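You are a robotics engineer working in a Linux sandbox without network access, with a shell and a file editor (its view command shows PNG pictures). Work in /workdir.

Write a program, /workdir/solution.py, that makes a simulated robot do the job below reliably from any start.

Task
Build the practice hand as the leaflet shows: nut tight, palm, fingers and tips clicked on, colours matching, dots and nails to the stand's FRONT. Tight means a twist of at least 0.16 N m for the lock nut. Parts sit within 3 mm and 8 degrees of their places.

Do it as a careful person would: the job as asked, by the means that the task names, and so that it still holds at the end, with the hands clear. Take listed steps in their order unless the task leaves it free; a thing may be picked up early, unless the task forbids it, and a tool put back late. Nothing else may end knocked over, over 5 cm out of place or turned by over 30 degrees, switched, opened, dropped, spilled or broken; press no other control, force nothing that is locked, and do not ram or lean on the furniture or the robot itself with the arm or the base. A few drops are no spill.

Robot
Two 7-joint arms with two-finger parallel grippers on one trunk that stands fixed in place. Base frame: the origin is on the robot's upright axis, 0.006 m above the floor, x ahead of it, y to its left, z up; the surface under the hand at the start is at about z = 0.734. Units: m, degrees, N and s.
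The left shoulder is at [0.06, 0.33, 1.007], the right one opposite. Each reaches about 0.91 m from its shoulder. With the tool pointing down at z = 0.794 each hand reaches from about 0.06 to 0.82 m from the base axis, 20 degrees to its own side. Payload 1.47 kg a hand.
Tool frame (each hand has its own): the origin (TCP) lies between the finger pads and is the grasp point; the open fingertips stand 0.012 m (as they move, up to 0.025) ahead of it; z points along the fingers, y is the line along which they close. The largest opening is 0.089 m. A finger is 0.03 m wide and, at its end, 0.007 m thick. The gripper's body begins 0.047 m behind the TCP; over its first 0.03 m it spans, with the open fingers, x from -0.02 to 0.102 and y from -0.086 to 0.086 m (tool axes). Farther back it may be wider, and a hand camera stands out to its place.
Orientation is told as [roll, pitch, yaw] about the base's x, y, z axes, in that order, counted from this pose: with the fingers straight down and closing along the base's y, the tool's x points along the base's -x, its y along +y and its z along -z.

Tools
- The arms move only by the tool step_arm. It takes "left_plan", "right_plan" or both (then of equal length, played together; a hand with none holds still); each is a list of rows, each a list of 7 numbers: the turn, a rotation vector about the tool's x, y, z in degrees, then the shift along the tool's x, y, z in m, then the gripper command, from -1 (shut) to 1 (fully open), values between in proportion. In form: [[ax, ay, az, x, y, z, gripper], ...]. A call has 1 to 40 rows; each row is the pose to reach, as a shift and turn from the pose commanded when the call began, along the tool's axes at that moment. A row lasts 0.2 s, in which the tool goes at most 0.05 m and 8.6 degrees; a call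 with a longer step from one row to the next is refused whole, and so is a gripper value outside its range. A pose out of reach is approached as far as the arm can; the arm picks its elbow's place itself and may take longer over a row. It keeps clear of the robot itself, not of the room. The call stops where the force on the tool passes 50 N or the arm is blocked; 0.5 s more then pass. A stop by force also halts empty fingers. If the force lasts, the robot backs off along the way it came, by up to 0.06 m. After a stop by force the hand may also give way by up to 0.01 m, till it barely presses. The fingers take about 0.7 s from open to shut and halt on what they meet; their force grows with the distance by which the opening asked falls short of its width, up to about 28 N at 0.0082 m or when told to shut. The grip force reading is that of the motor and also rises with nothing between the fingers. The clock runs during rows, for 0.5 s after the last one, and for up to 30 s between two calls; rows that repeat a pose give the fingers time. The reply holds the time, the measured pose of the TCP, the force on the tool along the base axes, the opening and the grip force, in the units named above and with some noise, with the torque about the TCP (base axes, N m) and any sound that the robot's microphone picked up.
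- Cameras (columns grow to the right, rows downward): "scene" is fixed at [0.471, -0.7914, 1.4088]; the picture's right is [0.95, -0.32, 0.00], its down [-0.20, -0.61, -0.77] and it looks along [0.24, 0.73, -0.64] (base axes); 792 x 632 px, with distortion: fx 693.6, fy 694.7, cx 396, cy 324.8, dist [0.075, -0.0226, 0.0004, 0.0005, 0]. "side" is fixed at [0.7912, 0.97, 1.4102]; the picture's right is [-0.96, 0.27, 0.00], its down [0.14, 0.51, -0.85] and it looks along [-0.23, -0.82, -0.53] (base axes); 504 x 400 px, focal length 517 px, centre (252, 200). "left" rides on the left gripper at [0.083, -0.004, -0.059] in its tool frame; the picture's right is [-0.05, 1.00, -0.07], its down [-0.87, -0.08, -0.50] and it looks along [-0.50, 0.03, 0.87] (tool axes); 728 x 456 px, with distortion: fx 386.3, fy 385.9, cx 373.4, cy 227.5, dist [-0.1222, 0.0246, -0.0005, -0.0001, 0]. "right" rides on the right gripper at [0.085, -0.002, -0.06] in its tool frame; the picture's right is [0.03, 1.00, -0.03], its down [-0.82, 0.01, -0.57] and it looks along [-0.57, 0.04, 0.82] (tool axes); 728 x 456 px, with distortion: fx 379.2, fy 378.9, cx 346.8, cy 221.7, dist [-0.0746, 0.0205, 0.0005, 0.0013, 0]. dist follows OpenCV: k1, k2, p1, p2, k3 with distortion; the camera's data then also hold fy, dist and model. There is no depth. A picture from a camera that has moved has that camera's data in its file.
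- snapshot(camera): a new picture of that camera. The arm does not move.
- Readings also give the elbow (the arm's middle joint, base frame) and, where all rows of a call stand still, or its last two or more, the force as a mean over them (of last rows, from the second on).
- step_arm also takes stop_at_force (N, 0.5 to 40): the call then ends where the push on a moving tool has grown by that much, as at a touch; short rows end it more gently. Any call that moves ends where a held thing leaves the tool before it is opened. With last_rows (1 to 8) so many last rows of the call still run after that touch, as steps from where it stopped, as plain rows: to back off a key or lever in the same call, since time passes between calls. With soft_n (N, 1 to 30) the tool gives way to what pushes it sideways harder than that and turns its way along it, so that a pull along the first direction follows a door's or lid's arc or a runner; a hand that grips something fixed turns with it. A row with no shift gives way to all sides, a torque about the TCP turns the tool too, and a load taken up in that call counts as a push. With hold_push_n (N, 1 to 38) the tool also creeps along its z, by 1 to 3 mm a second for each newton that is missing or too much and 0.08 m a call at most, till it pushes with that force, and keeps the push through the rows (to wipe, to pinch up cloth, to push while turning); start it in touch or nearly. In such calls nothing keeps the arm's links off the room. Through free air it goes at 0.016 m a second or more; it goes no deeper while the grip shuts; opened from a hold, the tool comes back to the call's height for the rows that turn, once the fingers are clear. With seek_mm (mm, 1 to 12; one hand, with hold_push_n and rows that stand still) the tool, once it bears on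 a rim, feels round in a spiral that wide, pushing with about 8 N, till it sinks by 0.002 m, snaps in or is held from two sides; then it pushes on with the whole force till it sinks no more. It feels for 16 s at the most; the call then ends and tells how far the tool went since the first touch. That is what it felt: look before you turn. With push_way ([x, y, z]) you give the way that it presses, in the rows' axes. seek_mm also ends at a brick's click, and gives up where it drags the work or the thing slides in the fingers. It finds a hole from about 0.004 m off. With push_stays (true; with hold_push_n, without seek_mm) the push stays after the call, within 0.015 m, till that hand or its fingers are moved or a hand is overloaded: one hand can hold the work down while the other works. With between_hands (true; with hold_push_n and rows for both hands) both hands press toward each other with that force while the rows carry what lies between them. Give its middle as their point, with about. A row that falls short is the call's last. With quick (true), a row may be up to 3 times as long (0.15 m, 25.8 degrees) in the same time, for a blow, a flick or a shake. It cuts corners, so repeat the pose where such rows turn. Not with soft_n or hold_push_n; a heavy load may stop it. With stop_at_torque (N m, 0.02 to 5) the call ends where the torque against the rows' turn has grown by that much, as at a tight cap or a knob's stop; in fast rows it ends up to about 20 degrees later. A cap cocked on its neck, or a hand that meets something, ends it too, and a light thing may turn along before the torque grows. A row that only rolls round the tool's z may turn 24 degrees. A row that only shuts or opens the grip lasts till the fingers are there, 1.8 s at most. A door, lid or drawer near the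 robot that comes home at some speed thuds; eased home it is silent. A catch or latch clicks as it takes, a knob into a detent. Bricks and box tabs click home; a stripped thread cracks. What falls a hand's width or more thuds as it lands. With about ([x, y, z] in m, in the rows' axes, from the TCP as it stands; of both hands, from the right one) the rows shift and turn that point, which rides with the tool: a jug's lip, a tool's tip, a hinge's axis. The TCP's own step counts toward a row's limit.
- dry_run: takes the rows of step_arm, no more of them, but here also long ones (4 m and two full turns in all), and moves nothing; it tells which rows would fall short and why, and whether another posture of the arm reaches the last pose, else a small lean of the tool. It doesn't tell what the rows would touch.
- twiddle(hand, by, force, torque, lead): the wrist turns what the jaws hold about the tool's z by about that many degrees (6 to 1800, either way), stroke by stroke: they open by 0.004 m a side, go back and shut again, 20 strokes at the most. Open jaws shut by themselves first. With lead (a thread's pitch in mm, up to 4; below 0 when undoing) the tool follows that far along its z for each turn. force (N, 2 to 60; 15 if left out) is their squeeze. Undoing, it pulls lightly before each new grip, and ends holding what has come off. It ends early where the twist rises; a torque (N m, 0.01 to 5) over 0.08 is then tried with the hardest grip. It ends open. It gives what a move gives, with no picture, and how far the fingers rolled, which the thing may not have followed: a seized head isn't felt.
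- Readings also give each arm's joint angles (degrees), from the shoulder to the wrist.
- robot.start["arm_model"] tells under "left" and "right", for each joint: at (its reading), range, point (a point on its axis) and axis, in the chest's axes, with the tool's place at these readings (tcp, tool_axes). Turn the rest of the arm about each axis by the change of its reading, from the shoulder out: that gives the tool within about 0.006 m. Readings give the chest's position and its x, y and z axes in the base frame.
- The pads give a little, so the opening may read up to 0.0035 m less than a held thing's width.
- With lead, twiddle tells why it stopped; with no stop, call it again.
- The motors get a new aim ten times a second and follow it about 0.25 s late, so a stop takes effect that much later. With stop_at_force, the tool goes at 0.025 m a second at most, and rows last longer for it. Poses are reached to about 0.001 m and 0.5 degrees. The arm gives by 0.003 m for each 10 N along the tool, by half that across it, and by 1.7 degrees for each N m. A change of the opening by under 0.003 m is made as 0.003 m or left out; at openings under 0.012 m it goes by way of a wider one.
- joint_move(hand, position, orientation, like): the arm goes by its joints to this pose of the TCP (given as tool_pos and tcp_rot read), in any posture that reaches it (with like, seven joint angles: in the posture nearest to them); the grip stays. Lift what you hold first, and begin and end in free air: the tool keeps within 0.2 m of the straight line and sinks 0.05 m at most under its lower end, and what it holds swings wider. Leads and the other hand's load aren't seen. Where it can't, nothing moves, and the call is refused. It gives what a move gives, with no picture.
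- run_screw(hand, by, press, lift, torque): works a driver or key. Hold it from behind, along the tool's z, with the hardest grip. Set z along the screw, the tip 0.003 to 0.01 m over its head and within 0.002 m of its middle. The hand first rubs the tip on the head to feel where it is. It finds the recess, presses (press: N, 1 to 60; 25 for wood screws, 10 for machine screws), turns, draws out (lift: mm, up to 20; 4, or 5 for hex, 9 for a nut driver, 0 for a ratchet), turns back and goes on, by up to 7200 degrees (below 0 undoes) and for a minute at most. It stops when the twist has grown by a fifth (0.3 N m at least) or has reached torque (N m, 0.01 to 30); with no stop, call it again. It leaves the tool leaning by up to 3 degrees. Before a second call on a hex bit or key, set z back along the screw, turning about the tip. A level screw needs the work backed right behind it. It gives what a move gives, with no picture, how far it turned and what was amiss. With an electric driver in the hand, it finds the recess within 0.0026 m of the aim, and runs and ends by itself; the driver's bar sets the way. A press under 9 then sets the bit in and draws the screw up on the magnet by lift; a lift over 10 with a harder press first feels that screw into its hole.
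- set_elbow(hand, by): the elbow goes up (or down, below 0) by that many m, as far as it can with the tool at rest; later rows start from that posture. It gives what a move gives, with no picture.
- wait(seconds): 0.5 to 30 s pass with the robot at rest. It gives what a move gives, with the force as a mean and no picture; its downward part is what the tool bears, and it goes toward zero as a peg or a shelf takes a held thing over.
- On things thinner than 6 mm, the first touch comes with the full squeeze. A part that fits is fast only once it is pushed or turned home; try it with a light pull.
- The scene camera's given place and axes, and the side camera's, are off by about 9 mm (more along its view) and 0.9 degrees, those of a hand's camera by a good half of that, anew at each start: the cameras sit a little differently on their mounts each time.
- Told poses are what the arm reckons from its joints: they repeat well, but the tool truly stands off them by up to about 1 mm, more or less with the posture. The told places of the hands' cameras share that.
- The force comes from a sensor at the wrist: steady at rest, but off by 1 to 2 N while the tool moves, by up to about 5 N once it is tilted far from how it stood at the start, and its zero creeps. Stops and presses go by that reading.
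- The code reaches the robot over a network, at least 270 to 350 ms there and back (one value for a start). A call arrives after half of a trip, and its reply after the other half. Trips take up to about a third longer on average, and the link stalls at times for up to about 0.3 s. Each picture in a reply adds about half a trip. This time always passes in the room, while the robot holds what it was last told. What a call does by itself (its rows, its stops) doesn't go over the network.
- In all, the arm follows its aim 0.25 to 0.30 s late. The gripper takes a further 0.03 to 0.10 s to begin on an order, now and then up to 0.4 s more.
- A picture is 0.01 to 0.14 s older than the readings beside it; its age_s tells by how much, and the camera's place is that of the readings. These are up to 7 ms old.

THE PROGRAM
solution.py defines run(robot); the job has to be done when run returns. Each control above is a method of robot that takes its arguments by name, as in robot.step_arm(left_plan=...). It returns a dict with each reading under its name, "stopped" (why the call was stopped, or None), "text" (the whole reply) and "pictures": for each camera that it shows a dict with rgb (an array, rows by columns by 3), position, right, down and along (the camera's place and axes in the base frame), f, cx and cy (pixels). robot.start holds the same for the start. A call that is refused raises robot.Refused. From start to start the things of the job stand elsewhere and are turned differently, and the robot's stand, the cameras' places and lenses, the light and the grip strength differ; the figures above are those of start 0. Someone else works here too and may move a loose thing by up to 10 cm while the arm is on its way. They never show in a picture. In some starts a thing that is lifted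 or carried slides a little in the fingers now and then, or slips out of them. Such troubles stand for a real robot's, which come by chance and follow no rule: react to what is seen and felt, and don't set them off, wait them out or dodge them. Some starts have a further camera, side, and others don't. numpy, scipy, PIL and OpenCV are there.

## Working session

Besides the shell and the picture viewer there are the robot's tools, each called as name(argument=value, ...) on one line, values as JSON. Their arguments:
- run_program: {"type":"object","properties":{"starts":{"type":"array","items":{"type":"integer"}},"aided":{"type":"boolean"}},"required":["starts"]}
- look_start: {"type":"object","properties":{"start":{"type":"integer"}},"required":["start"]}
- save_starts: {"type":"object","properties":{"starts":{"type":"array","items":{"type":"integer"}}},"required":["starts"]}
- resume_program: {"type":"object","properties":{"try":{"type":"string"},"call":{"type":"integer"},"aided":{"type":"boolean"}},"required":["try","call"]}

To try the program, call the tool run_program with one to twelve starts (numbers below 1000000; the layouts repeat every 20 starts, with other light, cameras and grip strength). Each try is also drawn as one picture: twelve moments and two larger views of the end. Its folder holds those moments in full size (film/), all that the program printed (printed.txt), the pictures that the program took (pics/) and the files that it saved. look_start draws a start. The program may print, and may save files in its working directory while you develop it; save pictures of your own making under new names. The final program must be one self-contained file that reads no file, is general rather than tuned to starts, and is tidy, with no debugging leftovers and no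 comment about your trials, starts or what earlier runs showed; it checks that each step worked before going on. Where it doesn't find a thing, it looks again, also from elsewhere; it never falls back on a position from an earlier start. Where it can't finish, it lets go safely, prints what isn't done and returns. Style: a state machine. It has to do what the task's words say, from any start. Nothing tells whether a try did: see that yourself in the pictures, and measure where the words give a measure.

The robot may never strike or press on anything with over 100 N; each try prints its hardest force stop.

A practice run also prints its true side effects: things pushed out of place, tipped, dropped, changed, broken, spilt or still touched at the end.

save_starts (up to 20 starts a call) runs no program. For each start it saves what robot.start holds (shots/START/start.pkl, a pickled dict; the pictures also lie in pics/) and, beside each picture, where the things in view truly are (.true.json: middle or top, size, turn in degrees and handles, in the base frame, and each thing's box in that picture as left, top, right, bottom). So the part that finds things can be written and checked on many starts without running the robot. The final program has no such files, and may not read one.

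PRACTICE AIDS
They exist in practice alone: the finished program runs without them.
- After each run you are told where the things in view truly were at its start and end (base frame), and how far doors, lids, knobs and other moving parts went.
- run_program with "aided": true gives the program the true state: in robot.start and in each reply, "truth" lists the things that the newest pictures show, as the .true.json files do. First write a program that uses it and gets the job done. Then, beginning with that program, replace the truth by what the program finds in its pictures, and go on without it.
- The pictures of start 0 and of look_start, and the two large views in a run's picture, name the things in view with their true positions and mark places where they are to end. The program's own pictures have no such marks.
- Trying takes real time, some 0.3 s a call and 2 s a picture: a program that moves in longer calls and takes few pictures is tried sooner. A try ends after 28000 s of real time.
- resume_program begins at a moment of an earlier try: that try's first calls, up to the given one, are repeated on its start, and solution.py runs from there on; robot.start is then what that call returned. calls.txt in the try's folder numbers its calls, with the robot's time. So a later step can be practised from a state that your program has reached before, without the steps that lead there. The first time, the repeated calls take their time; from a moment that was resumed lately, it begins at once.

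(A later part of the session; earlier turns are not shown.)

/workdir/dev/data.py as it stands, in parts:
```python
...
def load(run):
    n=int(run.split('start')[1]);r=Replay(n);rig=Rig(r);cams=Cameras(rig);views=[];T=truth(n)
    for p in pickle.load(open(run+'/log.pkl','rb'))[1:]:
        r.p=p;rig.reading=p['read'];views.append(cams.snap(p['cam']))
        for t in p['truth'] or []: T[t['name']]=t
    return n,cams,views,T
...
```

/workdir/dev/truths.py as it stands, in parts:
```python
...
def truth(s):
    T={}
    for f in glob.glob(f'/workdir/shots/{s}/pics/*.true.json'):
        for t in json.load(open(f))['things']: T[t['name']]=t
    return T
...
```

```bash
cd /workdir && cat src/g_calibrate.py src/h_bench.py src/i_mover.py
```

```text
# ---------------------------------------------------------------- where the hand cameras truly sit

def tie_points(views):
    """Features seen in two views: the views' indices, and the sight lines in each camera's axes."""
    sift, features, ties = cv2.SIFT_create(1200, contrastThreshold=0.012, enable_precise_upscale=True), [], []
    for view in views:
        keys, codes = sift.detectAndCompute(cv2.cvtColor(view.rgb, cv2.COLOR_RGB2GRAY), 1 - view.covered(view.blockers, 40))
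        features.append((view.rays([k.pt for k in keys]), np.sqrt(codes / codes.sum(1, keepdims=True))))
    for i, j in itertools.combinations(range(len(views)), 2):
        gaps = np.sqrt(np.maximum(2 - 2 * features[i][1] @ features[j][1].T, 0))
        match, two = gaps.argmin(1), np.partition(gaps, 1, axis=1)
        good = (two[:, 0] < 0.72 * two[:, 1]) & (gaps.argmin(0)[match] == np.arange(len(match)))
        ties.append(np.c_[np.tile([i, j], (good.sum(), 1)), features[i][0][good], features[j][0][match[good]]])
    ties = np.vstack(ties)
    return ties[:, :2].astype(int), ties[:, 2:].reshape(-1, 2, 3)


def misses(poses, pairs, rays):
    """By what angle each pair of sight lines fails to meet."""
    a, b = np.einsum("nkij,nkj->kni", poses[pairs, :3, :3], rays)
    base = poses[pairs[:, 1], :3, 3] - poses[pairs[:, 0], :3, 3]
    n, m = np.cross(base, a), np.cross(base, b)
    return np.degrees((n * b).sum(1) / (np.hypot(norm(n), norm(m)) + 1e-9))


class Cameras:
    """Takes pictures with the hand cameras and corrects their told places."""

    def __init__(self, rig):
        self.rig = rig
        self.told = {h: inv(rig.tool(h)) @ View(rig.robot.start["pictures"][h]).told for h in HANDS}
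        self.mounts = dict(self.told)
        self.greys = {h: np.full(3, 130.0) for h in HANDS}

    def snap(self, hand):
        view = View(self.rig.call("snapshot", camera=hand)["pictures"][hand], hand, self.rig.joints(hand))
        view.grey = self.greys[hand]
        view.blockers = [(gripper_shape(round(self.rig.opening(h)), h != hand), self.rig.tool(h)) for h in HANDS]
        return self.place(view)

    def place(self, view):
        view.tool = view.told @ inv(self.told[view.hand]) @ self.rig.arms[view.hand].correction(view.joints)
        view.pose = view.tool @ self.mounts[view.hand]
        return view


class Calibration:
    """Finds the cameras' mounts and the joints' zero errors from views taken with open jaws."""

    SPREAD = np.repeat([0.6, 7, 0.1] * 2, [3, 3, 7] * 2)

    def __init__(self, cameras, views):
        self.cameras, self.views, self.pads = cameras, views, open_pads_shape()
        self.errors = np.zeros(len(self.SPREAD))
        self.pairs, self.rays = tie_points(views)
        self.adjust([], (24, 12, 6, 4), with_outlines=False)
        for hand, errors in zip(HANDS, self.errors.reshape(2, -1)):
            own = [self.from_tool(view) for view in views if view.hand == hand]
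            errors[3:6] -= refine(self.pads, WORLD, own, (0, 0, 0, 9, 9, 9), reaches=(28, 18, 10, 6, 3))[:3, 3]
        self.adjust([], (8, 4, 3, 2))

    def from_tool(self, view):
        view = copy(view)
        view.pose, view.blockers = self.cameras.mounts[view.hand], []
        return view

    def assume(self, x, things):
        """Puts a set of errors into force. Returns each sighting as a view, a shape and a pose."""
        errors, moves = np.split(x, [len(self.errors)])
        for hand, e in zip(HANDS, errors.reshape(2, -1)):
            self.cameras.mounts[hand] = pose(turn(e[:3]), e[3:6]) @ self.cameras.told[hand]
            self.cameras.rig.arms[hand].zeros = e[6:]
        things = [(shape, T @ pose(turn(m[:3]), m[3:])) for (shape, T), m in zip(things, moves.reshape(-1, 6))]
        return ([(view, *thing) for view in map(self.cameras.place, self.views) for thing in things]
                + [(self.from_tool(view), self.pads, WORLD) for view in self.views])

    def adjust(self, things, reaches, with_outlines=True):
        """Fits the errors, and the poses of the things in view, the first of which is level. Returns those poses."""
        spread = np.r_[self.SPREAD, np.full(6 * len(things), 3.0)]
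        spread[len(self.SPREAD):][:2] = 1e-3
        x = np.r_[self.errors, np.zeros(6 * len(things))]
        for reach in reaches:
            marks = self.measure(self.assume(x, things), things, reach) if with_outlines else {}

            def misfits(x):
                sightings = self.assume(x, things)
                return np.concatenate([((sightings[k][0].project(points, sightings[k][2]) - pixels) * normals).sum(1)
                                       for k, (points, normals, pixels, _) in marks.items()]
                                      + [6.5 * misses(np.array([v.pose for v in self.views]), self.pairs, self.rays)])

            misfit = misfits(x)
            slopes = np.array([(misfits(x + d) - misfit) * 100 for d in 0.01 * np.eye(len(x))]).T
            trust = np.concatenate([mark[3] for mark in marks.values()] + [np.full(len(self.pairs), 2.0)])
            x += robust_step(slopes, -misfit, trust, reach, spread, x)
        self.errors = x[:len(self.errors)]
        return [T for _, _, T in self.assume(x, things)[:len(things)]]

    def measure(self, sightings, things, reach):
        """The outline points of each sighting, with the edges found for them."""
        marks = {}
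        for k, (view, shape, T) in enumerate(sightings):
            points, normals = outline(shape, T, view, [t for t in things if t[0] is not shape and shape is not self.pads])
            if len(points) > 3:
                offset, clear = edges(view, view.project(points, T), normals, reach)
                marks[k] = (points, normals, view.project(points, T) + normals * offset[:, None],
                            clear * (0.2 if shape is self.pads else 0.7))
        return marks


# ---------------------------------------------------------------- the work place

def zone(*corners):
    return Solid(None, *corners)


UNSEEN = Shape([zone(box((250, 1500), (-1500, 1500), (0, 895))), zone(box((885, 1500), (-1500, 1500), (0, 1100)))])
OFF_LIMITS = Shape([zone(box((-900, -428), (-190, 200), (-50, 78)), box((-900, -470), (-150, 160), (145,))),
                    zone(box((490, 900), (-190, 200), (-50, 25)), box((540, 900), (-190, 200), (65,))),
                    zone(box((-150, 450), (195, 600), (-50, 0)), box((-150, 450), (290, 600), (320,)))])
TRUNK = Shape([zone(box((-200, 110), (-240, 240), (0, 1030)))])


class Bench:
    """What is known of the work place: the board, the parts and the room that the arms keep out of."""

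    def __init__(self, parts):
        self.parts, self.board = parts, None

    def things(self, but=()):
        """The shapes and poses of all that stands on the table."""
        fixed = [] if self.board is None else [(STAND, self.board), (PINS, self.board)]
        return fixed + [(p.shape, p.pose) for p in self.parts if p.pose is not None and p not in but]

    def ground(self, points, reach=0.0):
        """The height of the board or the table under points; the board counts from reach away."""
        x, y, _ = np.moveaxis(apply(inv(self.board), points), -1, 0)
        outside = np.max([BOARD_X[0] - x, x - BOARD_X[1], BOARD_Y[0] - y, y - BOARD_Y[1]], 0)
        return self.board[2, 3] - BOARD_THICK * (outside > reach)

    def room(self, points):
        """How far each point is from the zones that are off limits."""
        zones = [(TRUNK, WORLD), (UNSEEN, WORLD) if self.board is None else (OFF_LIMITS, self.board)]
        return np.min([s.distance(apply(inv(T), points)) for shape, T in zones for s in shape.solids], 0)

    def headroom(self, points):
        """The least distance of points from the ground and the zones that are off limits."""
        least = self.room(points).min()
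        return least if self.board is None else min(least, (points[:, 2] - self.ground(points, 30)).min())


# ---------------------------------------------------------------- moving about

LINK_RADIUS = 55.0
SIGHT = unit([-0.42, 0, 0.91])


@dataclass
class Hold:
    """A part in the jaws, with its pose in the tool's axes."""
    part: "Part"
    pose: np.ndarray
    width: float


def box_gaps(boxes, points):
    """The distance from each box to the nearest of the points."""
    d = np.maximum(boxes[:, None, 0] - points, points - boxes[:, None, 1])
    return (norm(np.maximum(d, 0)) + np.minimum(d.max(-1), 0)).min(1, initial=1e3)


def box_corners(boxes):
    return boxes[:, list(itertools.product((0, 1), repeat=3)), np.arange(3)]


class Mover:
    """Takes the arms from posture to posture, clear of the work and of each other."""

    def __init__(self, rig, bench):
        self.rig, self.bench = rig, bench
        self.holds = dict.fromkeys(HANDS)
        self.homes = {hand: self.home_posture(hand) for hand in HANDS}

    def home_posture(self, hand):
        arm = self.rig.arms[hand]
        postures = arm.postures(pose(frame([0.6, 0, -1], X), arm.shoulder * [1, 1.2, 1] + [400, 0, 90]))
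        return postures[np.argmin(arm.strain(postures) + abs(postures[:, [2, 6]]).sum(1) / 200)]

    def links(self, hand, joints):
        """The tool's pose, and the centres of balls that hold the arm."""
        arm = self.rig.arms[hand]
        T, (elbow, bend, wrist, back, neck) = arm.forward(joints)
        return T, np.vstack([np.linspace(arm.shoulder, elbow, 5), (elbow + bend) / 2, np.linspace(bend, wrist, 6), back, neck])

    def boxes(self, hand, opening=None):
        hold = self.holds[hand]
        opening = round(self.rig.opening(hand) if opening is None else opening)
        if hold is None:
            return gripper_boxes(opening, opening)
        corners = apply(hold.pose, hold.part.shape.corners)
        return np.r_[gripper_boxes(opening, opening), [[corners.min(0), corners.max(0)]]]

    def gauge(self, hand, opening=None, alone=False):
        """A function that tells an arm's clearance in a posture, while all else stays as it is now."""
        boxes, other = self.boxes(hand, opening), OTHER[hand]
        corners = box_corners(boxes).reshape(-1, 3)
        low, high = corners.min(0) - 40, corners.max(0) + 40
        there, balls = self.links(other, self.homes[other] if alone else self.rig.joints(other))
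        things = self.bench.things() + [(gripper_shape(round(self.rig.opening(other))), there)]
        if self.holds[other]:
            things.append((self.holds[other].part.shape, there @ self.holds[other].pose))
        cloud = np.vstack([apply(T, shape.sketch) for shape, T in things])

        def clearance(joints):
            T, own = self.links(hand, joints)
            local = apply(inv(T), cloud)
            return min(box_gaps(boxes, local[((local > low) & (local < high)).all(1)]).min(),
                       box_gaps(boxes, apply(inv(T), balls)).min() - LINK_RADIUS - 10,
                       cdist(own, cloud).min() - LINK_RADIUS, cdist(own, balls).min() - 2 * LINK_RADIUS - 15,
                       self.bench.headroom(apply(T, corners)), self.bench.headroom(own[3:]) - LINK_RADIUS,
                       3 * (box_gaps(boxes, apply(inv(T), own[:10])).min() - LINK_RADIUS))
        return clearance

    def passable(self, hand, start, end, clearance, ends):
        """Whether the arm can swing straight from one posture to another; near the ends it may pass closer."""
        arm = self.rig.arms[hand]
        way = np.linspace(start, end, int(abs(end - start).max() / 2) + 8)
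        places = arm.forward(way)[0][:, :3, 3]
        if (norm(places - np.linspace(places[0], places[-1], len(way))).max() > 160
                or places[:, 2].min() < min(places[0, 2], places[-1, 2]) - 35):
            return False
        needed = np.minimum(np.min([gap + 0.2 * norm(places - place) for place, gap in ends], 0), 28)
        return all(clearance(way[i]) > needed[i] for i in np.argsort(np.arange(len(way)) * 0.618 % 1)[::-1])

    def route(self, hand, goal):
        """The postures by which the arm gets to the goal, or None."""
        arm, start, clearance = self.rig.arms[hand], self.rig.joints(hand), self.gauge(hand)
        ends = [(arm.forward(q)[0][:3, 3], min(clearance(q), 8) - 2) for q in (start, goal)]
        if self.passable(hand, start, goal, clearance, ends):
            return [goal]
        nodes = [start, goal, self.homes[hand]]
        for share in (0, 0.3, 0.5, 0.7, 1):
            between = start + share * (goal - start)
            on_line = ends[0][0] + share * (ends[1][0] - ends[0][0]) - arm.forward(between)[0][:3, 3]
            nodes += [arm.nudged(between, on_line + step)
                      for step in (50 * Z, 120 * Z, 230 * Z, 100 * (Z - X), 330 * Z - 80 * X)]
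        cost = cdist(nodes, nodes, "chebyshev") + 30
        while True:
            before = dijkstra(cost, indices=0, return_predecessors=True)[1]
            if before[1] < 0:
                return None
            path = [1]
            while path[0]:
                path.insert(0, before[path[0]])
            for i, j in itertools.pairwise(path):
                if not self.passable(hand, nodes[i], nodes[j], clearance, ends):
                    cost[i, j] = cost[j, i] = 0
                    break
            else:
                return [nodes[i] for i in path[1:]]

    def travel(self, hand, goal):
        if abs(goal - self.rig.joints(hand)).max() < 0.3:
            return
        route = self.route(hand, goal)
        if route is None:
            raise Trouble(f"no free way for the {hand} arm")
        for posture in route:
            stopped = self.rig.swing(hand, posture)["stopped"]
            if stopped:
                raise Trouble(f"the {hand} arm was stopped: {stopped}")

    def park(self, hand):
        self.travel(hand, self.homes[hand])

    def posture(self, hand, *poses):
        """The easiest posture at the first pose from which the others are a short step away, and its cost."""
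        arm = self.rig.arms[hand]
        postures = arm.postures(poses[0])
        if len(postures):
            cost = arm.strain(postures) + abs(postures - self.rig.joints(hand)).max(1) / 150
            for T in poses[1:]:
                step = cdist(postures, arm.postures(T), "chebyshev").min(1, initial=1e3)
                cost = cost + np.where(step < 35, step / 30, np.inf)
            if np.isfinite(cost.min()):
                return postures[cost.argmin()], cost.min()
        return None, np.inf

    def viewpoint(self, hand, target, way, distance, rolls=range(0, 360, 30)):
        """The easiest free posture in which a hand's camera looks at a target along a way, and its cost."""
        options, clearance = [], self.gauge(hand)
        upright = frame(way, Z + 0.3 * unit(target - self.rig.arms[hand].shoulder))
        for roll in rolls:
            R = upright @ rot(2, roll) @ frame(SIGHT, X).T
            options.append(self.posture(hand, pose(R, target - distance * unit(way) - R @ [84, 0, -60])))
        for posture, cost in sorted(options, key=lambda option: option[1]):
            if posture is not None and clearance(posture) > 14:
                return posture, cost
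        return None, np.inf


def downward(azimuth, slope):
    """The direction that runs along an azimuth and so many degrees below the level."""
    return rot(2, azimuth) @ rot(1, slope) @ X
```

```bash
cd /workdir && cat src/j_find.py src/k_parts_find.py dev/col1.py dev/build.sh dev/data.py dev/fake.py
```

```text
# ---------------------------------------------------------------- finding the stand

def grid(xs, ys, z=0.0):
    return np.stack(np.meshgrid(xs, ys, [z]), -1)[:, :, 0].astype(float)


def colours_at(view, points):
    """The colours that a view has at points, and which of them it really shows."""
    pixels = view.project(points)
    at = np.clip(pixels, 0, view.size - 1).astype(int)
    return view.sample(pixels), view.inside(pixels) & view.free[at[..., 1], at[..., 0]]


def dark_discs(views):
    """Likely places of the stand's foot: a dull dark disc within a duller, brighter ring."""
    radius = norm(grid(*[np.arange(-100, 101, 5)] * 2))
    masks = [m.astype(np.float32) / m.sum() for m in ((radius > 30) & (radius < 57), (radius > 68) & (radius < 95))]
    places = np.array([grid(np.arange(350, 1050, 5), np.arange(-600, 700, 5), z) for z in range(730, 795, 8)])
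    total, count = np.zeros(places.shape[:3]), np.full(places.shape[:3], 2.0)
    for view, (k, level) in itertools.product(views, enumerate(places)):
        colours, shown = colours_at(view, level)
        light = np.log(colours + 0.05)
        disc, around = (cv2.filter2D(np.dstack([value * shown, shown]), -1, mask)
                        for value, mask in zip((light.max(-1), np.minimum(light.min(-1), 0.2)), masks))
        weight = np.minimum(disc[..., 1], around[..., 1]) > 0.7
        total[k] += weight * (around[..., 0] / (around[..., 1] + 1e-3) - disc[..., 0] / (disc[..., 1] + 1e-3))
        count[k] += weight
    merit = total / count
    peaks = merit == ndimage.maximum_filter(merit, (19, 21, 21))
    return places[peaks][np.argsort(-merit[peaks])[:4]] - 9 * Z


def board_yaw(views, foot):
    """The turn at which the board's rim best follows the pictures, with the word FRONT ahead of the rod."""
    xs, ys = np.arange(-360, 361, 30), np.arange(-110, 131, 30)
    rim = np.array([np.r_[box(xs, np.add(BOARD_Y, (-d, d)), (0,)), box(np.add(BOARD_X, (-d, d)), ys, (0,))] for d in (-9, 9)])
    yaws = np.arange(-180, 180, 0.5)
    merit, word = np.zeros(len(yaws)), np.zeros(len(yaws))
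    for view in views:
        colours, shown = colours_at(view, foot + np.einsum("aij,bkj->abki", rot(2, yaws), rim))
        merit += (np.minimum(norm((colours[:, 0] - colours[:, 1]) @ CONTRAST), 0.3) * shown.all(1)).sum(1)
        colours, shown = colours_at(view, foot + box(range(-18, 19), (-48, -45, -42), (18.5,)) @ rot(2, -yaws))
        word += abs(np.diff(colours[..., 1].reshape(len(yaws), -1, 3), axis=1)).mean((1, 2)) * shown.all(1)
    return yaws[np.argmax(merit * (word >= np.roll(word, len(yaws) // 2)))]


def find_board(views):
    """The pose of the board, with its origin under the stand's rod, or None."""
    for foot in dark_discs(views):
        T = refine(STAND, shift(foot), views, (0, 0, 0, 9, 9, 9), reaches=(12, 8, 5))
        T = pose(rot(2, board_yaw(views, T[:3, 3])), T[:3, 3])
        T = refine(BOARD, T, views, (0, 0, 2, 5, 5, 5), reaches=(8, 5, 3, 2, 2))
        if min(support(BOARD, T, views), support(STAND, T, views)) > 0.35:
            return T
    return None


# ---------------------------------------------------------------- finding the parts

WORK_X, WORK_Y = (-440, 510), (-185, 215)
GOOD_FIT = 0.3
STRESS = {"skin": 1, "brass": 1, "black": 1, "white": 1.5, "hole": 1.5}


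def balance(views, board):
    """The board's grey as one camera sees it."""
    places = apply(board, grid(range(-370, 371, 10), range(-115, 136, 10)))
    return np.median(np.vstack([np.multiply(colours[shown], view.grey) for view in views
                                for colours, shown in [colours_at(view, places)]]), 0)


def plainness(view, board):
    """How much each pixel looks like the bare board or table that lies behind it, from 0 to 1."""
    if "plain" not in view.maps:
        around = apply(board, np.r_[box(range(-400, 480, 8), (-160, -150, 170, 185), (-8,)), box((410, 440, 470), range(-150, 180, 8), (-8,))])
        colours, shown = colours_at(view, around)
        red, green, blue = np.log(np.median(colours[shown], 0) + 0.05) if shown.sum() > 8 else np.zeros(3)
        on_board = np.zeros(view.rgb.shape[:2], np.uint8)
        pixels = view.project(grid(np.linspace(*BOARD_X, 40), np.linspace(*BOARD_Y, 15)), board)
        for cell in np.stack([pixels[:-1, :-1], pixels[1:, :-1], pixels[1:, 1:], pixels[:-1, 1:]], 2).reshape(-1, 4, 2):
            if view.inside(cell, -150).all():
                cv2.fillConvexPoly(on_board, cell.astype(np.int32), 1)
        table = (within(norm(view.tones[..., :2] - [red - green, blue - green]), 0, 0.04, 0.08)
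                 * within(view.tones[..., 2] - red, -9, 0.1, 0.25))
        grey = within(norm(view.tones[..., :2]), 0, 0.04, 0.05) * within(view.tones[..., 2], -0.2, 0.15, 0.15)
        view.maps["plain"] = np.where(cv2.erode(on_board, None), grey, np.maximum(table, grey)).astype(np.float16)
    return view.maps["plain"]


def spot_pixels(shape, colour, poses, view):
    """Where a shape's spots of one colour show in a view for each pose, and the area that each shows."""
    points, normals, seen = shape.spots[colour]
    R, p = poses[:, :3, :3], poses[:, None, :3, 3]
    eye = unit(((view.pose[:3, 3] - p) @ R)[:, 0] - shape.middle)
    areas = np.maximum(eye @ normals.T - 0.15 * norm(normals), 0) * seen[(eye @ BEARINGS.T).argmax(1)]
    return view.project(points @ R.transpose(0, 2, 1) + p), areas


def agreement(shape, T, views, others=()):
    """For each colour of a shape: the area that the views show in this colour, and the area that they should."""
    tally = {colour: np.zeros(2) for colour in shape.spots}
    for view, colour in itertools.product(views, shape.spots):
        (pixels,), (areas,) = spot_pixels(shape, colour, T[None], view)
        shown = view.shows(apply(T, shape.spots[colour][0]), others)
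        u, v = pixels[shown].round().astype(int).T
        areas = areas[shown] * (view.focal[0] / norm(T[:3, 3] - view.pose[:3, 3])) ** 2
        tally[colour] += areas @ view.likeness(colour)[v, u], areas.sum()
    return tally


def quality(shape, T, views, others=()):
    """How well a shape in a pose matches the edges and the colours of the views, from 0 to 1."""
    right, due = np.array(list(agreement(shape, T, views, others).values())).T
    weight = due / (due + 0.04 * due.sum() + 1)
    return support(shape, T, views, others) * (weight @ (right / (due + 1))) / (weight.sum() + 1e-6)


def views_of(views, point, most=5):
    """The nearest of the views that show a point."""
    shown = [view for view in views if view.shows(point[None], margin=3)[0] and view.inside(view.project(point), 12)]
    return sorted(shown, key=lambda view: norm(view.pose[:3, 3] - point))[:most]


class Finder:
    """Looks for parts that rest on the board or the table, in a set of views."""

    def __init__(self, bench, views):
        self.bench, self.views = bench, views
        self.things, self.maps = [], {}

    def evidence(self, view, colour):
        """What each pixel says for (up to 1) or against (down to -1) something new of a colour."""
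        if (view, colour) not in self.maps:
            like, plain = view.likeness(colour).astype(np.float32), plainness(view, self.bench.board).astype(np.float32)
            evidence = like * (1 - 0.95 * plain) - (1 - like) * (0.4 + 0.4 * plain)
            evidence[view.covered(self.things, 1) > 0] = -0.05
            evidence[~view.free] = evidence[[0, -1]] = evidence[:, [0, -1]] = 0
            self.maps[view, colour] = evidence
        return self.maps[view, colour]

    def lookup(self, view, colour, pixels):
        u, v = (np.clip(pixels[..., k] + 0.5, 0, view.size[k] - 1).astype(np.int32) for k in (0, 1))
        return self.evidence(view, colour)[v, u]

    def clues(self, colour, heights, blur, most):
        """The places on the ground over which the views agree on seeing a colour."""
        places = apply(self.bench.board, grid(np.arange(*WORK_X, 2), np.arange(*WORK_Y, 2)))
        places[..., 2] = self.bench.ground(places)
        merit = np.full(places.shape[:2], -1.0)
        for height in heights:
            total, count = 0, 0.7
            for view in self.views:
                said = self.lookup(view, colour, view.project(places + height * Z))
                weight = (said != 0) * np.minimum((350 / norm(places - view.pose[:3, 3])) ** 3, 1.5)
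                total, count = total + weight * np.maximum(said, -0.15), count + weight
            merit = np.maximum(merit, ndimage.gaussian_filter(total / count, blur / 2))
        peaks = (merit == ndimage.maximum_filter(merit, 11 + int(blur))) & (merit > 0.06)
        return list(places[peaks][np.argsort(-merit[peaks])[:most]])

    def guesses(self, shape, place):
        """Unlike resting poses near a place, each with the area that speaks for it and that area's share."""
        yaws = np.arange(0, 360, 15)
        turns = np.vstack([rot(2, yaws if shape.keyed or tilt == 90 else [0]) @ rot(0, tilt) @ rot(2, roll)
                           for tilt, roll in shape.rests])
        poses = pose(turns, place - turns @ shape.middle * [1, 1, 0] - (turns[:, 2] @ shape.corners.T).min(1)[:, None] * Z)
        steps = grid(*[np.linspace(-1, 1, 9)] * 2).reshape(-1, 3)
        steps = steps[norm(steps) < 1.1] * (9 + 0.25 * shape.radius)
        merit, ideal = np.zeros((len(poses), len(steps))), np.ones(len(poses))
        views = views_of(self.views, place + 10 * Z, 4)
        for view, colour in itertools.product(views, shape.spots):
            pixels, areas = spot_pixels(shape, colour, poses, view)
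            which, spot = np.nonzero(areas)
            moves = (view.project(place + steps + 10 * Z) - view.project(place + 10 * Z)).astype(np.float32)
            said = self.lookup(view, colour, pixels[which, spot, None].astype(np.float32) + moves)
            shares = csr_matrix((areas[which, spot], (which, np.arange(len(which)))), (len(poses), len(which)))
            merit += STRESS.get(colour, 4) / len(views) * (shares @ said)
            ideal += STRESS.get(colour, 4) / len(views) * (shares @ (said[:, len(steps) // 2] != 0))
        poses[:, :3, 3] += steps[merit.argmax(1)]
        merit, kept = merit.max(1), []
        share = merit / ideal
        for k in np.argsort(-merit / np.sqrt(ideal)):
            alike = (poses[k, :3, :3] * poses[kept, :3, :3]).sum(1)[:, 0 if shape is PALM else 2:].min(1)
            if (alike < (0.3 if share.max() > 0.5 else 0.8)).all():
                kept.append(k)
        return [(merit[k], share[k], poses[k]) for k in kept]

    def polish(self, shape, T):
        """A guess fitted to the edges, and its quality."""
        views = views_of(self.views, apply(T, shape.middle))
        spread, reach = (7, 7, 12, 4, 4, 3), 2 + shape.radius // 6
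        T = refine(shape, T, views[:3], spread, self.things, (reach, 1 + reach // 2))
        if quality(shape, T, views[:3], self.things) < 0.5 * GOOD_FIT:
            return 0, T
        T = refine(shape, T, views, spread, self.things, (4, 3, 2))
        return quality(shape, T, views, self.things), T

    def places_for(self, parts):
        shape = parts[0].shape
        if parts[0].parent is None:
            return self.clues(shape.solids[0].colour, (10,) if shape.height < 20 else (20, 40), 12, 4)
        places = self.clues("skin", (9,), 4, len(parts) + 4)
        for part in parts:
            for solid in part.shape.solids:
                if solid.colour not in STRESS:
                    places += [p for p in self.clues(solid.colour, (3, 9, 15), 1.5, 2)
                               if all(norm(p - known) > 17 for known in places)]
        return places

    def assign(self, parts):
        """Gives each of some similar parts the pose that suits it best, no two in one place."""
        self.things, self.maps = self.bench.things(), {}
        heaps, table = [], {}
        for place in self.places_for(parts):
            guesses = [self.guesses(part.shape, place) for part in parts]
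            top_merit, top_share = np.max([guess[:2] for found in guesses for guess in found], 0)
            for row, (part, found) in enumerate(zip(parts, guesses)):
                for merit, share, guess in found:
                    if merit < 0.4 * top_merit or share < max(0.72 * top_share - 0.05, 0.03):
                        continue
                    fit, T = self.polish(part.shape, guess)
                    centre = apply(T, part.shape.middle)[:2]
                    heap = next((k for k, known in enumerate(heaps) if norm(known - centre) < 15), len(heaps))
                    if fit > table.get((row, heap), (GOOD_FIT,))[0]:
                        heaps[heap:heap + 1], table[row, heap] = [centre], (fit, T)
        fits = np.array([[table.get((row, heap), (0,))[0] for heap in range(len(heaps))] for row in range(len(parts))])
        for row, heap in zip(*linear_sum_assignment(-fits ** 2)):
            if fits[row, heap]:
                parts[row].pose = table[row, heap][1]
        return fits

    def find(self, parts):
        """Finds what it can of the parts, the large ones first."""
        for shape in (PALM, SLEEVE, COLLAR, NUT):
            for part in parts:
                if part.shape is shape:
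                    self.assign([part])
        small = [part for part in parts if part.parent]
        if small:
            self.fits = self.assign(small)



SURVEY = ((0.0, -15, 52, 0), (0.4, -70, 58, 0), (1.0, -10, 65, 0), (1.0, 0, 90, -70), (0.6, 75, 66, -100), (0.0, 0, 90, 40))

def survey_postures(mover, hand):
    side = 1 if hand == 'left' else -1
    for share, az, slope, roll in SURVEY:
        target = np.array([690, 90 + side * (60 + 270 * share), 750.])
        for lean in (0, 0.2, 0.5, 1):
            way = unit(downward(side * az, slope) + lean * unit((target - mover.rig.arms[hand].shoulder) * [1, 1, 0]))
            q, c = mover.viewpoint(hand, target, way, 325 / -way[2], side * roll + np.array([-15, 0, 15]))
            if q is not None: break
        yield q, lean

def run(robot):
    import pickle, time
    t0 = time.time()
    rig = Rig(robot); bench = Bench([]); mover = Mover(rig, bench); log = []
    def snap(c):
        r = rig.call('snapshot', camera=c); p = dict(r['pictures'][c]); p['cam'] = c
        p['read'] = {k: v for k, v in rig.reading.items() if k not in ('pictures', 'text')}; p['truth'] = r.get('truth'); log.append(p)
    for h in HANDS: mover.park(h)
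    snap('scene')
    for h in HANDS:
        for q, lean in survey_postures(mover, h):
            if q is None: print('none'); continue
            try: mover.travel(h, q)
            except Trouble as e: print(e); continue
            if abs(q - rig.joints(h)).max() > 10: print('differs', q.round(), rig.joints(h))
            snap(h)
        mover.park(h)
    pickle.dump(log, open('log.pkl', 'wb'))
    print(time.strftime('%X', time.gmtime(t0)), time.time() - t0, rig.reading['time_s'])
#!/bin/bash
# usage: build.sh [extra dev files appended after src]
cd /workdir; cat src/*.py "$@" > solution.py; python -m py_compile solution.py && wc -l solution.py
import sys,pickle,time,glob,os
for f in sorted(glob.glob('/workdir/src/*.py')): exec(compile(open(f).read(),f,'exec'))
from mont import mont
from truths import truth
np.set_printoptions(precision=2,suppress=True,linewidth=170)
class Replay:
    class Refused(Exception): pass
    def __init__(s,n): s.start=pickle.load(open(f'/workdir/shots/{n}/start.pkl','rb'))
    def snapshot(s,camera): return {'pictures':{camera:s.p}}
RUNS=sorted(glob.glob('/workdir/runs/00[67]_*'),key=lambda r:int(r.split('start')[1]))
def load(run):
    n=int(run.split('start')[1]);r=Replay(n);rig=Rig(r);cams=Cameras(rig);views=[];T=truth(n)
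    for p in pickle.load(open(run+'/log.pkl','rb'))[1:]:
        r.p=p;rig.reading=p['read'];views.append(cams.snap(p['cam']))
        for t in p['truth'] or []: T[t['name']]=t
    return n,cams,views,T
def ready(run):
    n,cams,views,T=load(run);cams.mounts,z,_=pickle.load(open(f'/workdir/dev/cal{n}.pkl','rb'))
    for h in HANDS: cams.rig.arms[h].zeros=z[h]
    for v in views: cams.place(v)
    return n,cams,views,T
SH={'wrist collar':COLLAR,'wrist sleeve':SLEEVE,'lock nut':NUT,'practice palm':PALM}
for d in DIGITS:
    SH['practice thumb' if d.name=='thumb' else f'practice {d.name} finger']=finger_shape(d.colour,d.half_width,d.length)
    SH[f'{d.colour} nail fingertip']=tip_shape(d.colour,.92*d.half_width)
def tpose(t):
    R=rot(2,t['yaw'])@rot(0,t['tilt']);return pose(R,np.array(t['centre'])*1e3-R@SH[t['name']].middle)
def show(sh,T,v,px=200,others=(),pad=10):
    P,N=outline(sh,T,v,others);u=v.project(sh.corners,T);m=(u.min(0)+u.max(0))/2;s=px/((u.max(0)-u.min(0)).max()+pad)
    im=cv2.warpAffine(v.rgb,np.array([[s,0,px/2-s*m[0]],[0,s,px/2-s*m[1]]]),(px,px),flags=cv2.INTER_CUBIC)
    for q in (v.project(P,T)-m)*s+px/2: cv2.circle(im,(int(q[0]*16),int(q[1]*16)),10,(0,255,0),-1,cv2.LINE_AA,4)
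    return im
NAMES={'collar':'wrist collar','sleeve':'wrist sleeve','nut':'lock nut','palm':'practice palm'}
for d in DIGITS:
    NAMES[d.name+' finger']='practice thumb' if d.name=='thumb' else f'practice {d.name} finger';NAMES[d.name+' tip']=f'{d.colour} nail fingertip'
def balanced(run):
    n,cams,views,T=ready(run);B=pickle.load(open(f'/workdir/dev/cal{n}.pkl','rb'))[2]
    for h in HANDS:
        vs=[v for v in views if v.hand==h];g=balance(vs,B)
        for v in vs: v.grey=g
    return n,cams,views,T,B
import sys,pickle,time;sys.path.insert(0,'/workdir')
import solution as S
from solution import *
np.set_printoptions(precision=1,suppress=True,linewidth=170)
class Fake:
    class Refused(Exception): pass
    def __init__(s,n,verbose=False):
        s.start=pickle.load(open(f'/workdir/shots/{n}/start.pkl','rb'));s.r=dict(s.start,stopped=None);s.v=verbose;s.n=0
    def joint_move(s,hand,position,orientation,like):
        s.r=dict(s.r);s.r[hand+'_tool_pos']=position;s.r[hand+'_tcp_rot']=orientation;s.r[hand+'_joint angles']=like;s.n+=1
        if s.v: print('   jm',hand,np.array(position)*1e3,np.round(like))
        return s.r
if __name__=='__main__':
    for n in list(range(30))+[40,41,42,60,61]:
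        f=Fake(n,n==0);rig=Rig(f);m=Mover(rig,Bench([]));t=time.time()
        try:
          for h in HANDS: m.park(h)
        except Trouble as e: print(e,rig.joints(h),m.gauge(h)(rig.joints(h)),rig.tool('left')[:3,3],rig.tool('right')[:3,3])
        print(n,f.n,round(time.time()-t,2))
        if n==0:
          for h in HANDS:
            for q,lean in survey_postures(m,h):
                print(lean); m.travel(h,q)
            m.park(h)
```

View /workdir/start0/pics/000_scene.png

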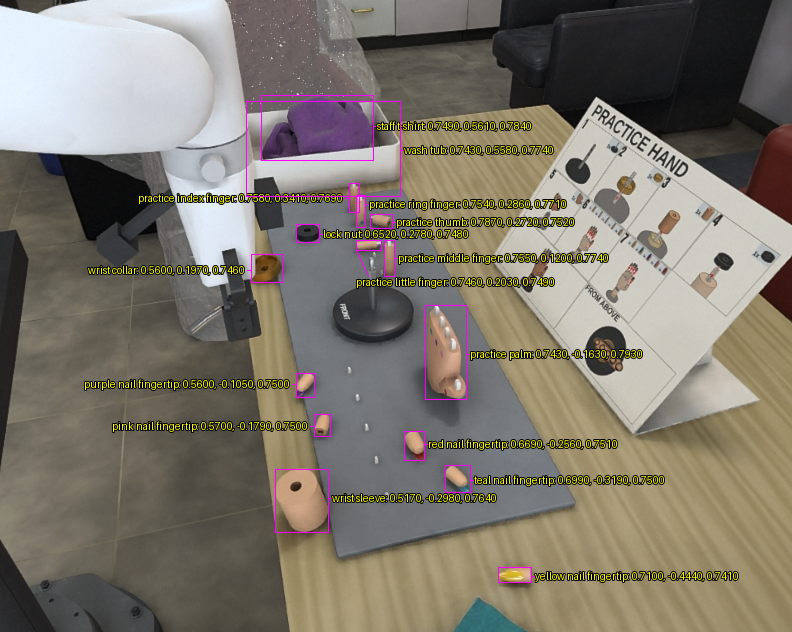

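```bash
cd /workdir && cat dev/truths.py dev/mont.py dev/t2.py dev/t5.py; ls runs; python - <<'E'
import json
for t in json.load(open('/workdir/shots/0/pics/000_scene.true.json')) if False else []: print(t)
import sys; sys.path.insert(0,'dev')
from truths import truth
for k,v in truth(0).items(): print(k,v)
E
```

```text
import json,glob,numpy as np,pickle
def truth(s):
    T={}
    for f in glob.glob(f'/workdir/shots/{s}/pics/*.true.json'):
        for t in json.load(open(f))['things']: T[t['name']]=t
    return T
if __name__=='__main__':
    for s in (0,20,40,60,1000,1,21,41,61,1001,2,22,42,1002):
        T=truth(s);st=pickle.load(open(f'/workdir/shots/{s}/start.pkl','rb'))
        print(s,[(n[-5:],T[n]['centre'],T[n].get('yaw'),T[n].get('tilt')) for n in ('wash tub','practice palm','red nail fingertip','practice ring finger') if n in T],np.round(st['left_tool_pos'],2),np.round(st['right_tool_pos'],2))
    import collections
    print(collections.Counter(n for s in glob.glob('/workdir/shots/*') for n in truth(s.split('/')[-1])))
import sys,pickle,numpy as np,cv2
def mont(ims,cols,out,sc=1.0,rot=True,labels=None):
    L=[]
    for i,im in enumerate(ims):
        if rot: im=im[::-1,::-1]
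        im=cv2.resize(np.ascontiguousarray(im),None,fx=sc,fy=sc,interpolation=cv2.INTER_CUBIC if sc>1 else cv2.INTER_AREA)
        cv2.putText(im,str(labels[i] if labels else i),(4,16),0,0.5,(255,255,0),1)
        L.append(im)
    h=max(i.shape[0] for i in L);w=max(i.shape[1] for i in L)
    rows=(len(L)+cols-1)//cols
    W=np.zeros((rows*h,cols*w,3),np.uint8)
    for i,im in enumerate(L): W[i//cols*h:i//cols*h+im.shape[0],i%cols*w:i%cols*w+im.shape[1]]=im
    cv2.imwrite(out,W[...,::-1])
if __name__=='__main__':
    log=pickle.load(open(sys.argv[1]+'/log.pkl','rb'))
    idx=[int(a) for a in sys.argv[4:]]
    mont([log[i]['rgb'] for i in idx],int(sys.argv[2]),'/workdir/v/m.png',float(sys.argv[3]),labels=idx)
from data import *
for run in RUNS:
    if len(sys.argv)>1 and run.split('start')[1] not in sys.argv[1:]: continue
    n,cams,views,T=load(run);t=time.time();C=Calibration(cams,views);B=find_board(views);s0=support(BOARD,B,views)
    B,=C.adjust([(BOARD,B)],(6,4,3,2))
    st=T['practice hand stand'];tr=np.r_[st['centre'][:2],T['lock nut']['foot_top_z'][0]]*1e3
    print(n,B[:3,3]-tr,np.array([s0,support(BOARD,B,views)]+[support(C.pads,WORLD,[C.from_tool(v) for v in views if v.hand==h]) for h in HANDS]),round(time.time()-t,1))
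    pickle.dump((cams.mounts,{h:cams.rig.arms[h].zeros for h in HANDS},B),open(f'cal{n}.pkl','wb'))
from data import *
kit=make_kit();out={}
for run in RUNS:
    if len(sys.argv)>1 and run.split('start')[1] not in sys.argv[1:]: continue
    n,cams,views,T,B=balanced(run)
    for p in kit: p.pose=None
    bench=Bench(kit);bench.board=B;t=time.time();F=Finder(bench,views);F.find(kit);s=''
    for p in kit:
        tt=T[NAMES[p.name]]
        if p.pose is None: s+=f' [{p.name} MISSING]';continue
        e=norm(p.centre-np.array(tt['centre'])*1e3);a=angle_between(p.pose[:3,2],tpose(tt)[:3,2]) if p.shape.keyed else abs(angle_between(p.pose[:3,2],Z)-tt['tilt'])
        q=quality(p.shape,p.pose,views_of(views,p.centre),bench.things([p]))
        s+=f' {q:.2f}' if e<2.5 else f' [{p.name} {q:.2f} e{e:.0f} a{a:.0f}]'
    print(n,round(time.time()-t),'s',s,flush=True)
    pickle.dump([p.pose for p in kit],open(f'found{n}.pkl','wb'))
002_start0
003_start0
004_start0
006_start20
006_start21
006_start26
007_start10
007_start11
007_start12
007_start14
007_start17
007_start2
007_start3
007_start4
007_start5
007_start7
007_start8
007_start9
wrist collar {'name': 'wrist collar', 'centre': [0.56, 0.197, 0.746], 'size': [0.056, 0.054, 0.014], 'yaw': -127.0, 'tilt': 11, 'foot_top_z': [0.732, 0.76]}
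wrist sleeve {'name': 'wrist sleeve', 'centre': [0.517, -0.298, 0.764], 'size': [0.047, 0.045, 0.052], 'yaw': 105.0, 'tilt': 10, 'foot_top_z': [0.733, 0.794]}
lock nut {'name': 'lock nut', 'centre': [0.652, 0.278, 0.748], 'size': [0.042, 0.04, 0.012], 'yaw': 5.0, 'tilt': 0, 'foot_top_z': [0.742, 0.754], 'box': [19, 309, 65, 347]}
practice palm {'name': 'practice palm', 'centre': [0.743, -0.163, 0.793], 'size': [0.12, 0.036, 0.102], 'yaw': -94.0, 'tilt': 0, 'foot_top_z': [0.742, 0.844]}
practice thumb {'name': 'practice thumb', 'centre': [0.787, 0.272, 0.752], 'size': [0.021, 0.02, 0.039], 'yaw': -136.0, 'tilt': 89, 'foot_top_z': [0.742, 0.762], 'box': [76, 396, 100, 423]}
practice index finger {'name': 'practice index finger', 'centre': [0.758, 0.341, 0.769], 'size': [0.018, 0.017, 0.055], 'yaw': 104.0, 'tilt': 0, 'foot_top_z': [0.742, 0.797], 'box': [106, 379, 142, 427]}
practice middle finger {'name': 'practice middle finger', 'centre': [0.755, 0.12, 0.774], 'size': [0.019, 0.017, 0.064], 'yaw': -98.0, 'tilt': 0, 'foot_top_z': [0.742, 0.806]}
practice ring finger {'name': 'practice ring finger', 'centre': [0.754, 0.286, 0.771], 'size': [0.018, 0.017, 0.058], 'yaw': 0.0, 'tilt': 0, 'foot_top_z': [0.742, 0.8], 'box': [60, 377, 100, 430]}
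practice little finger {'name': 'practice little finger', 'centre': [0.746, 0.203, 0.749], 'size': [0.016, 0.015, 0.043], 'yaw': 82.0, 'tilt': 90, 'foot_top_z': [0.742, 0.757], 'box': [11, 369, 36, 398]}
red nail fingertip {'name': 'red nail fingertip', 'centre': [0.669, -0.256, 0.751], 'size': [0.019, 0.019, 0.033], 'yaw': 2.0, 'tilt': 87, 'foot_top_z': [0.741, 0.761]}
pink nail fingertip {'name': 'pink nail fingertip', 'centre': [0.57, -0.179, 0.75], 'size': [0.017, 0.016, 0.033], 'yaw': 153.0, 'tilt': 87, 'foot_top_z': [0.741, 0.759]}
purple nail fingertip {'name': 'purple nail fingertip', 'centre': [0.56, -0.105, 0.75], 'size': [0.017, 0.017, 0.033], 'yaw': -41.0, 'tilt': 87, 'foot_top_z': [0.741, 0.759]}
teal nail fingertip {'name': 'teal nail fingertip', 'centre': [0.699, -0.319, 0.75], 'size': [0.016, 0.016, 0.033], 'yaw': 20.0, 'tilt': 87, 'foot_top_z': [0.741, 0.759]}
yellow nail fingertip {'name': 'yellow nail fingertip', 'centre': [0.71, -0.444, 0.741], 'size': [0.015, 0.015, 0.033], 'yaw': 75.0, 'tilt': 98, 'foot_top_z': [0.728, 0.753]}
staff t-shirt {'name': 'staff t-shirt', 'centre': [0.749, 0.561, 0.784], 'corners': [[0.66, 0.648, 0.742], [0.628, 0.524, 0.748], [0.829, 0.468, 0.805], [0.858, 0.649, 0.753]], 'top_z': 0.878, 'own_corners': [[0.799, 0.657, 0.74], [0.778, 0.626, 0.739], [0.716, 0.66, 0.769], [0.731, 0.659, 0.742]], 'lies_open': 0.12, 'neck': [0.724, 0.504, 0.816], 'box': [214, 314, 392, 484]}
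wash tub {'name': 'wash tub', 'centre': [0.743, 0.558, 0.774], 'size': [0.3, 0.23, 0.08], 'yaw': -4.0, 'tilt': 0, 'foot_top_z': [0.734, 0.814], 'box': [147, 259, 419, 483]}
```

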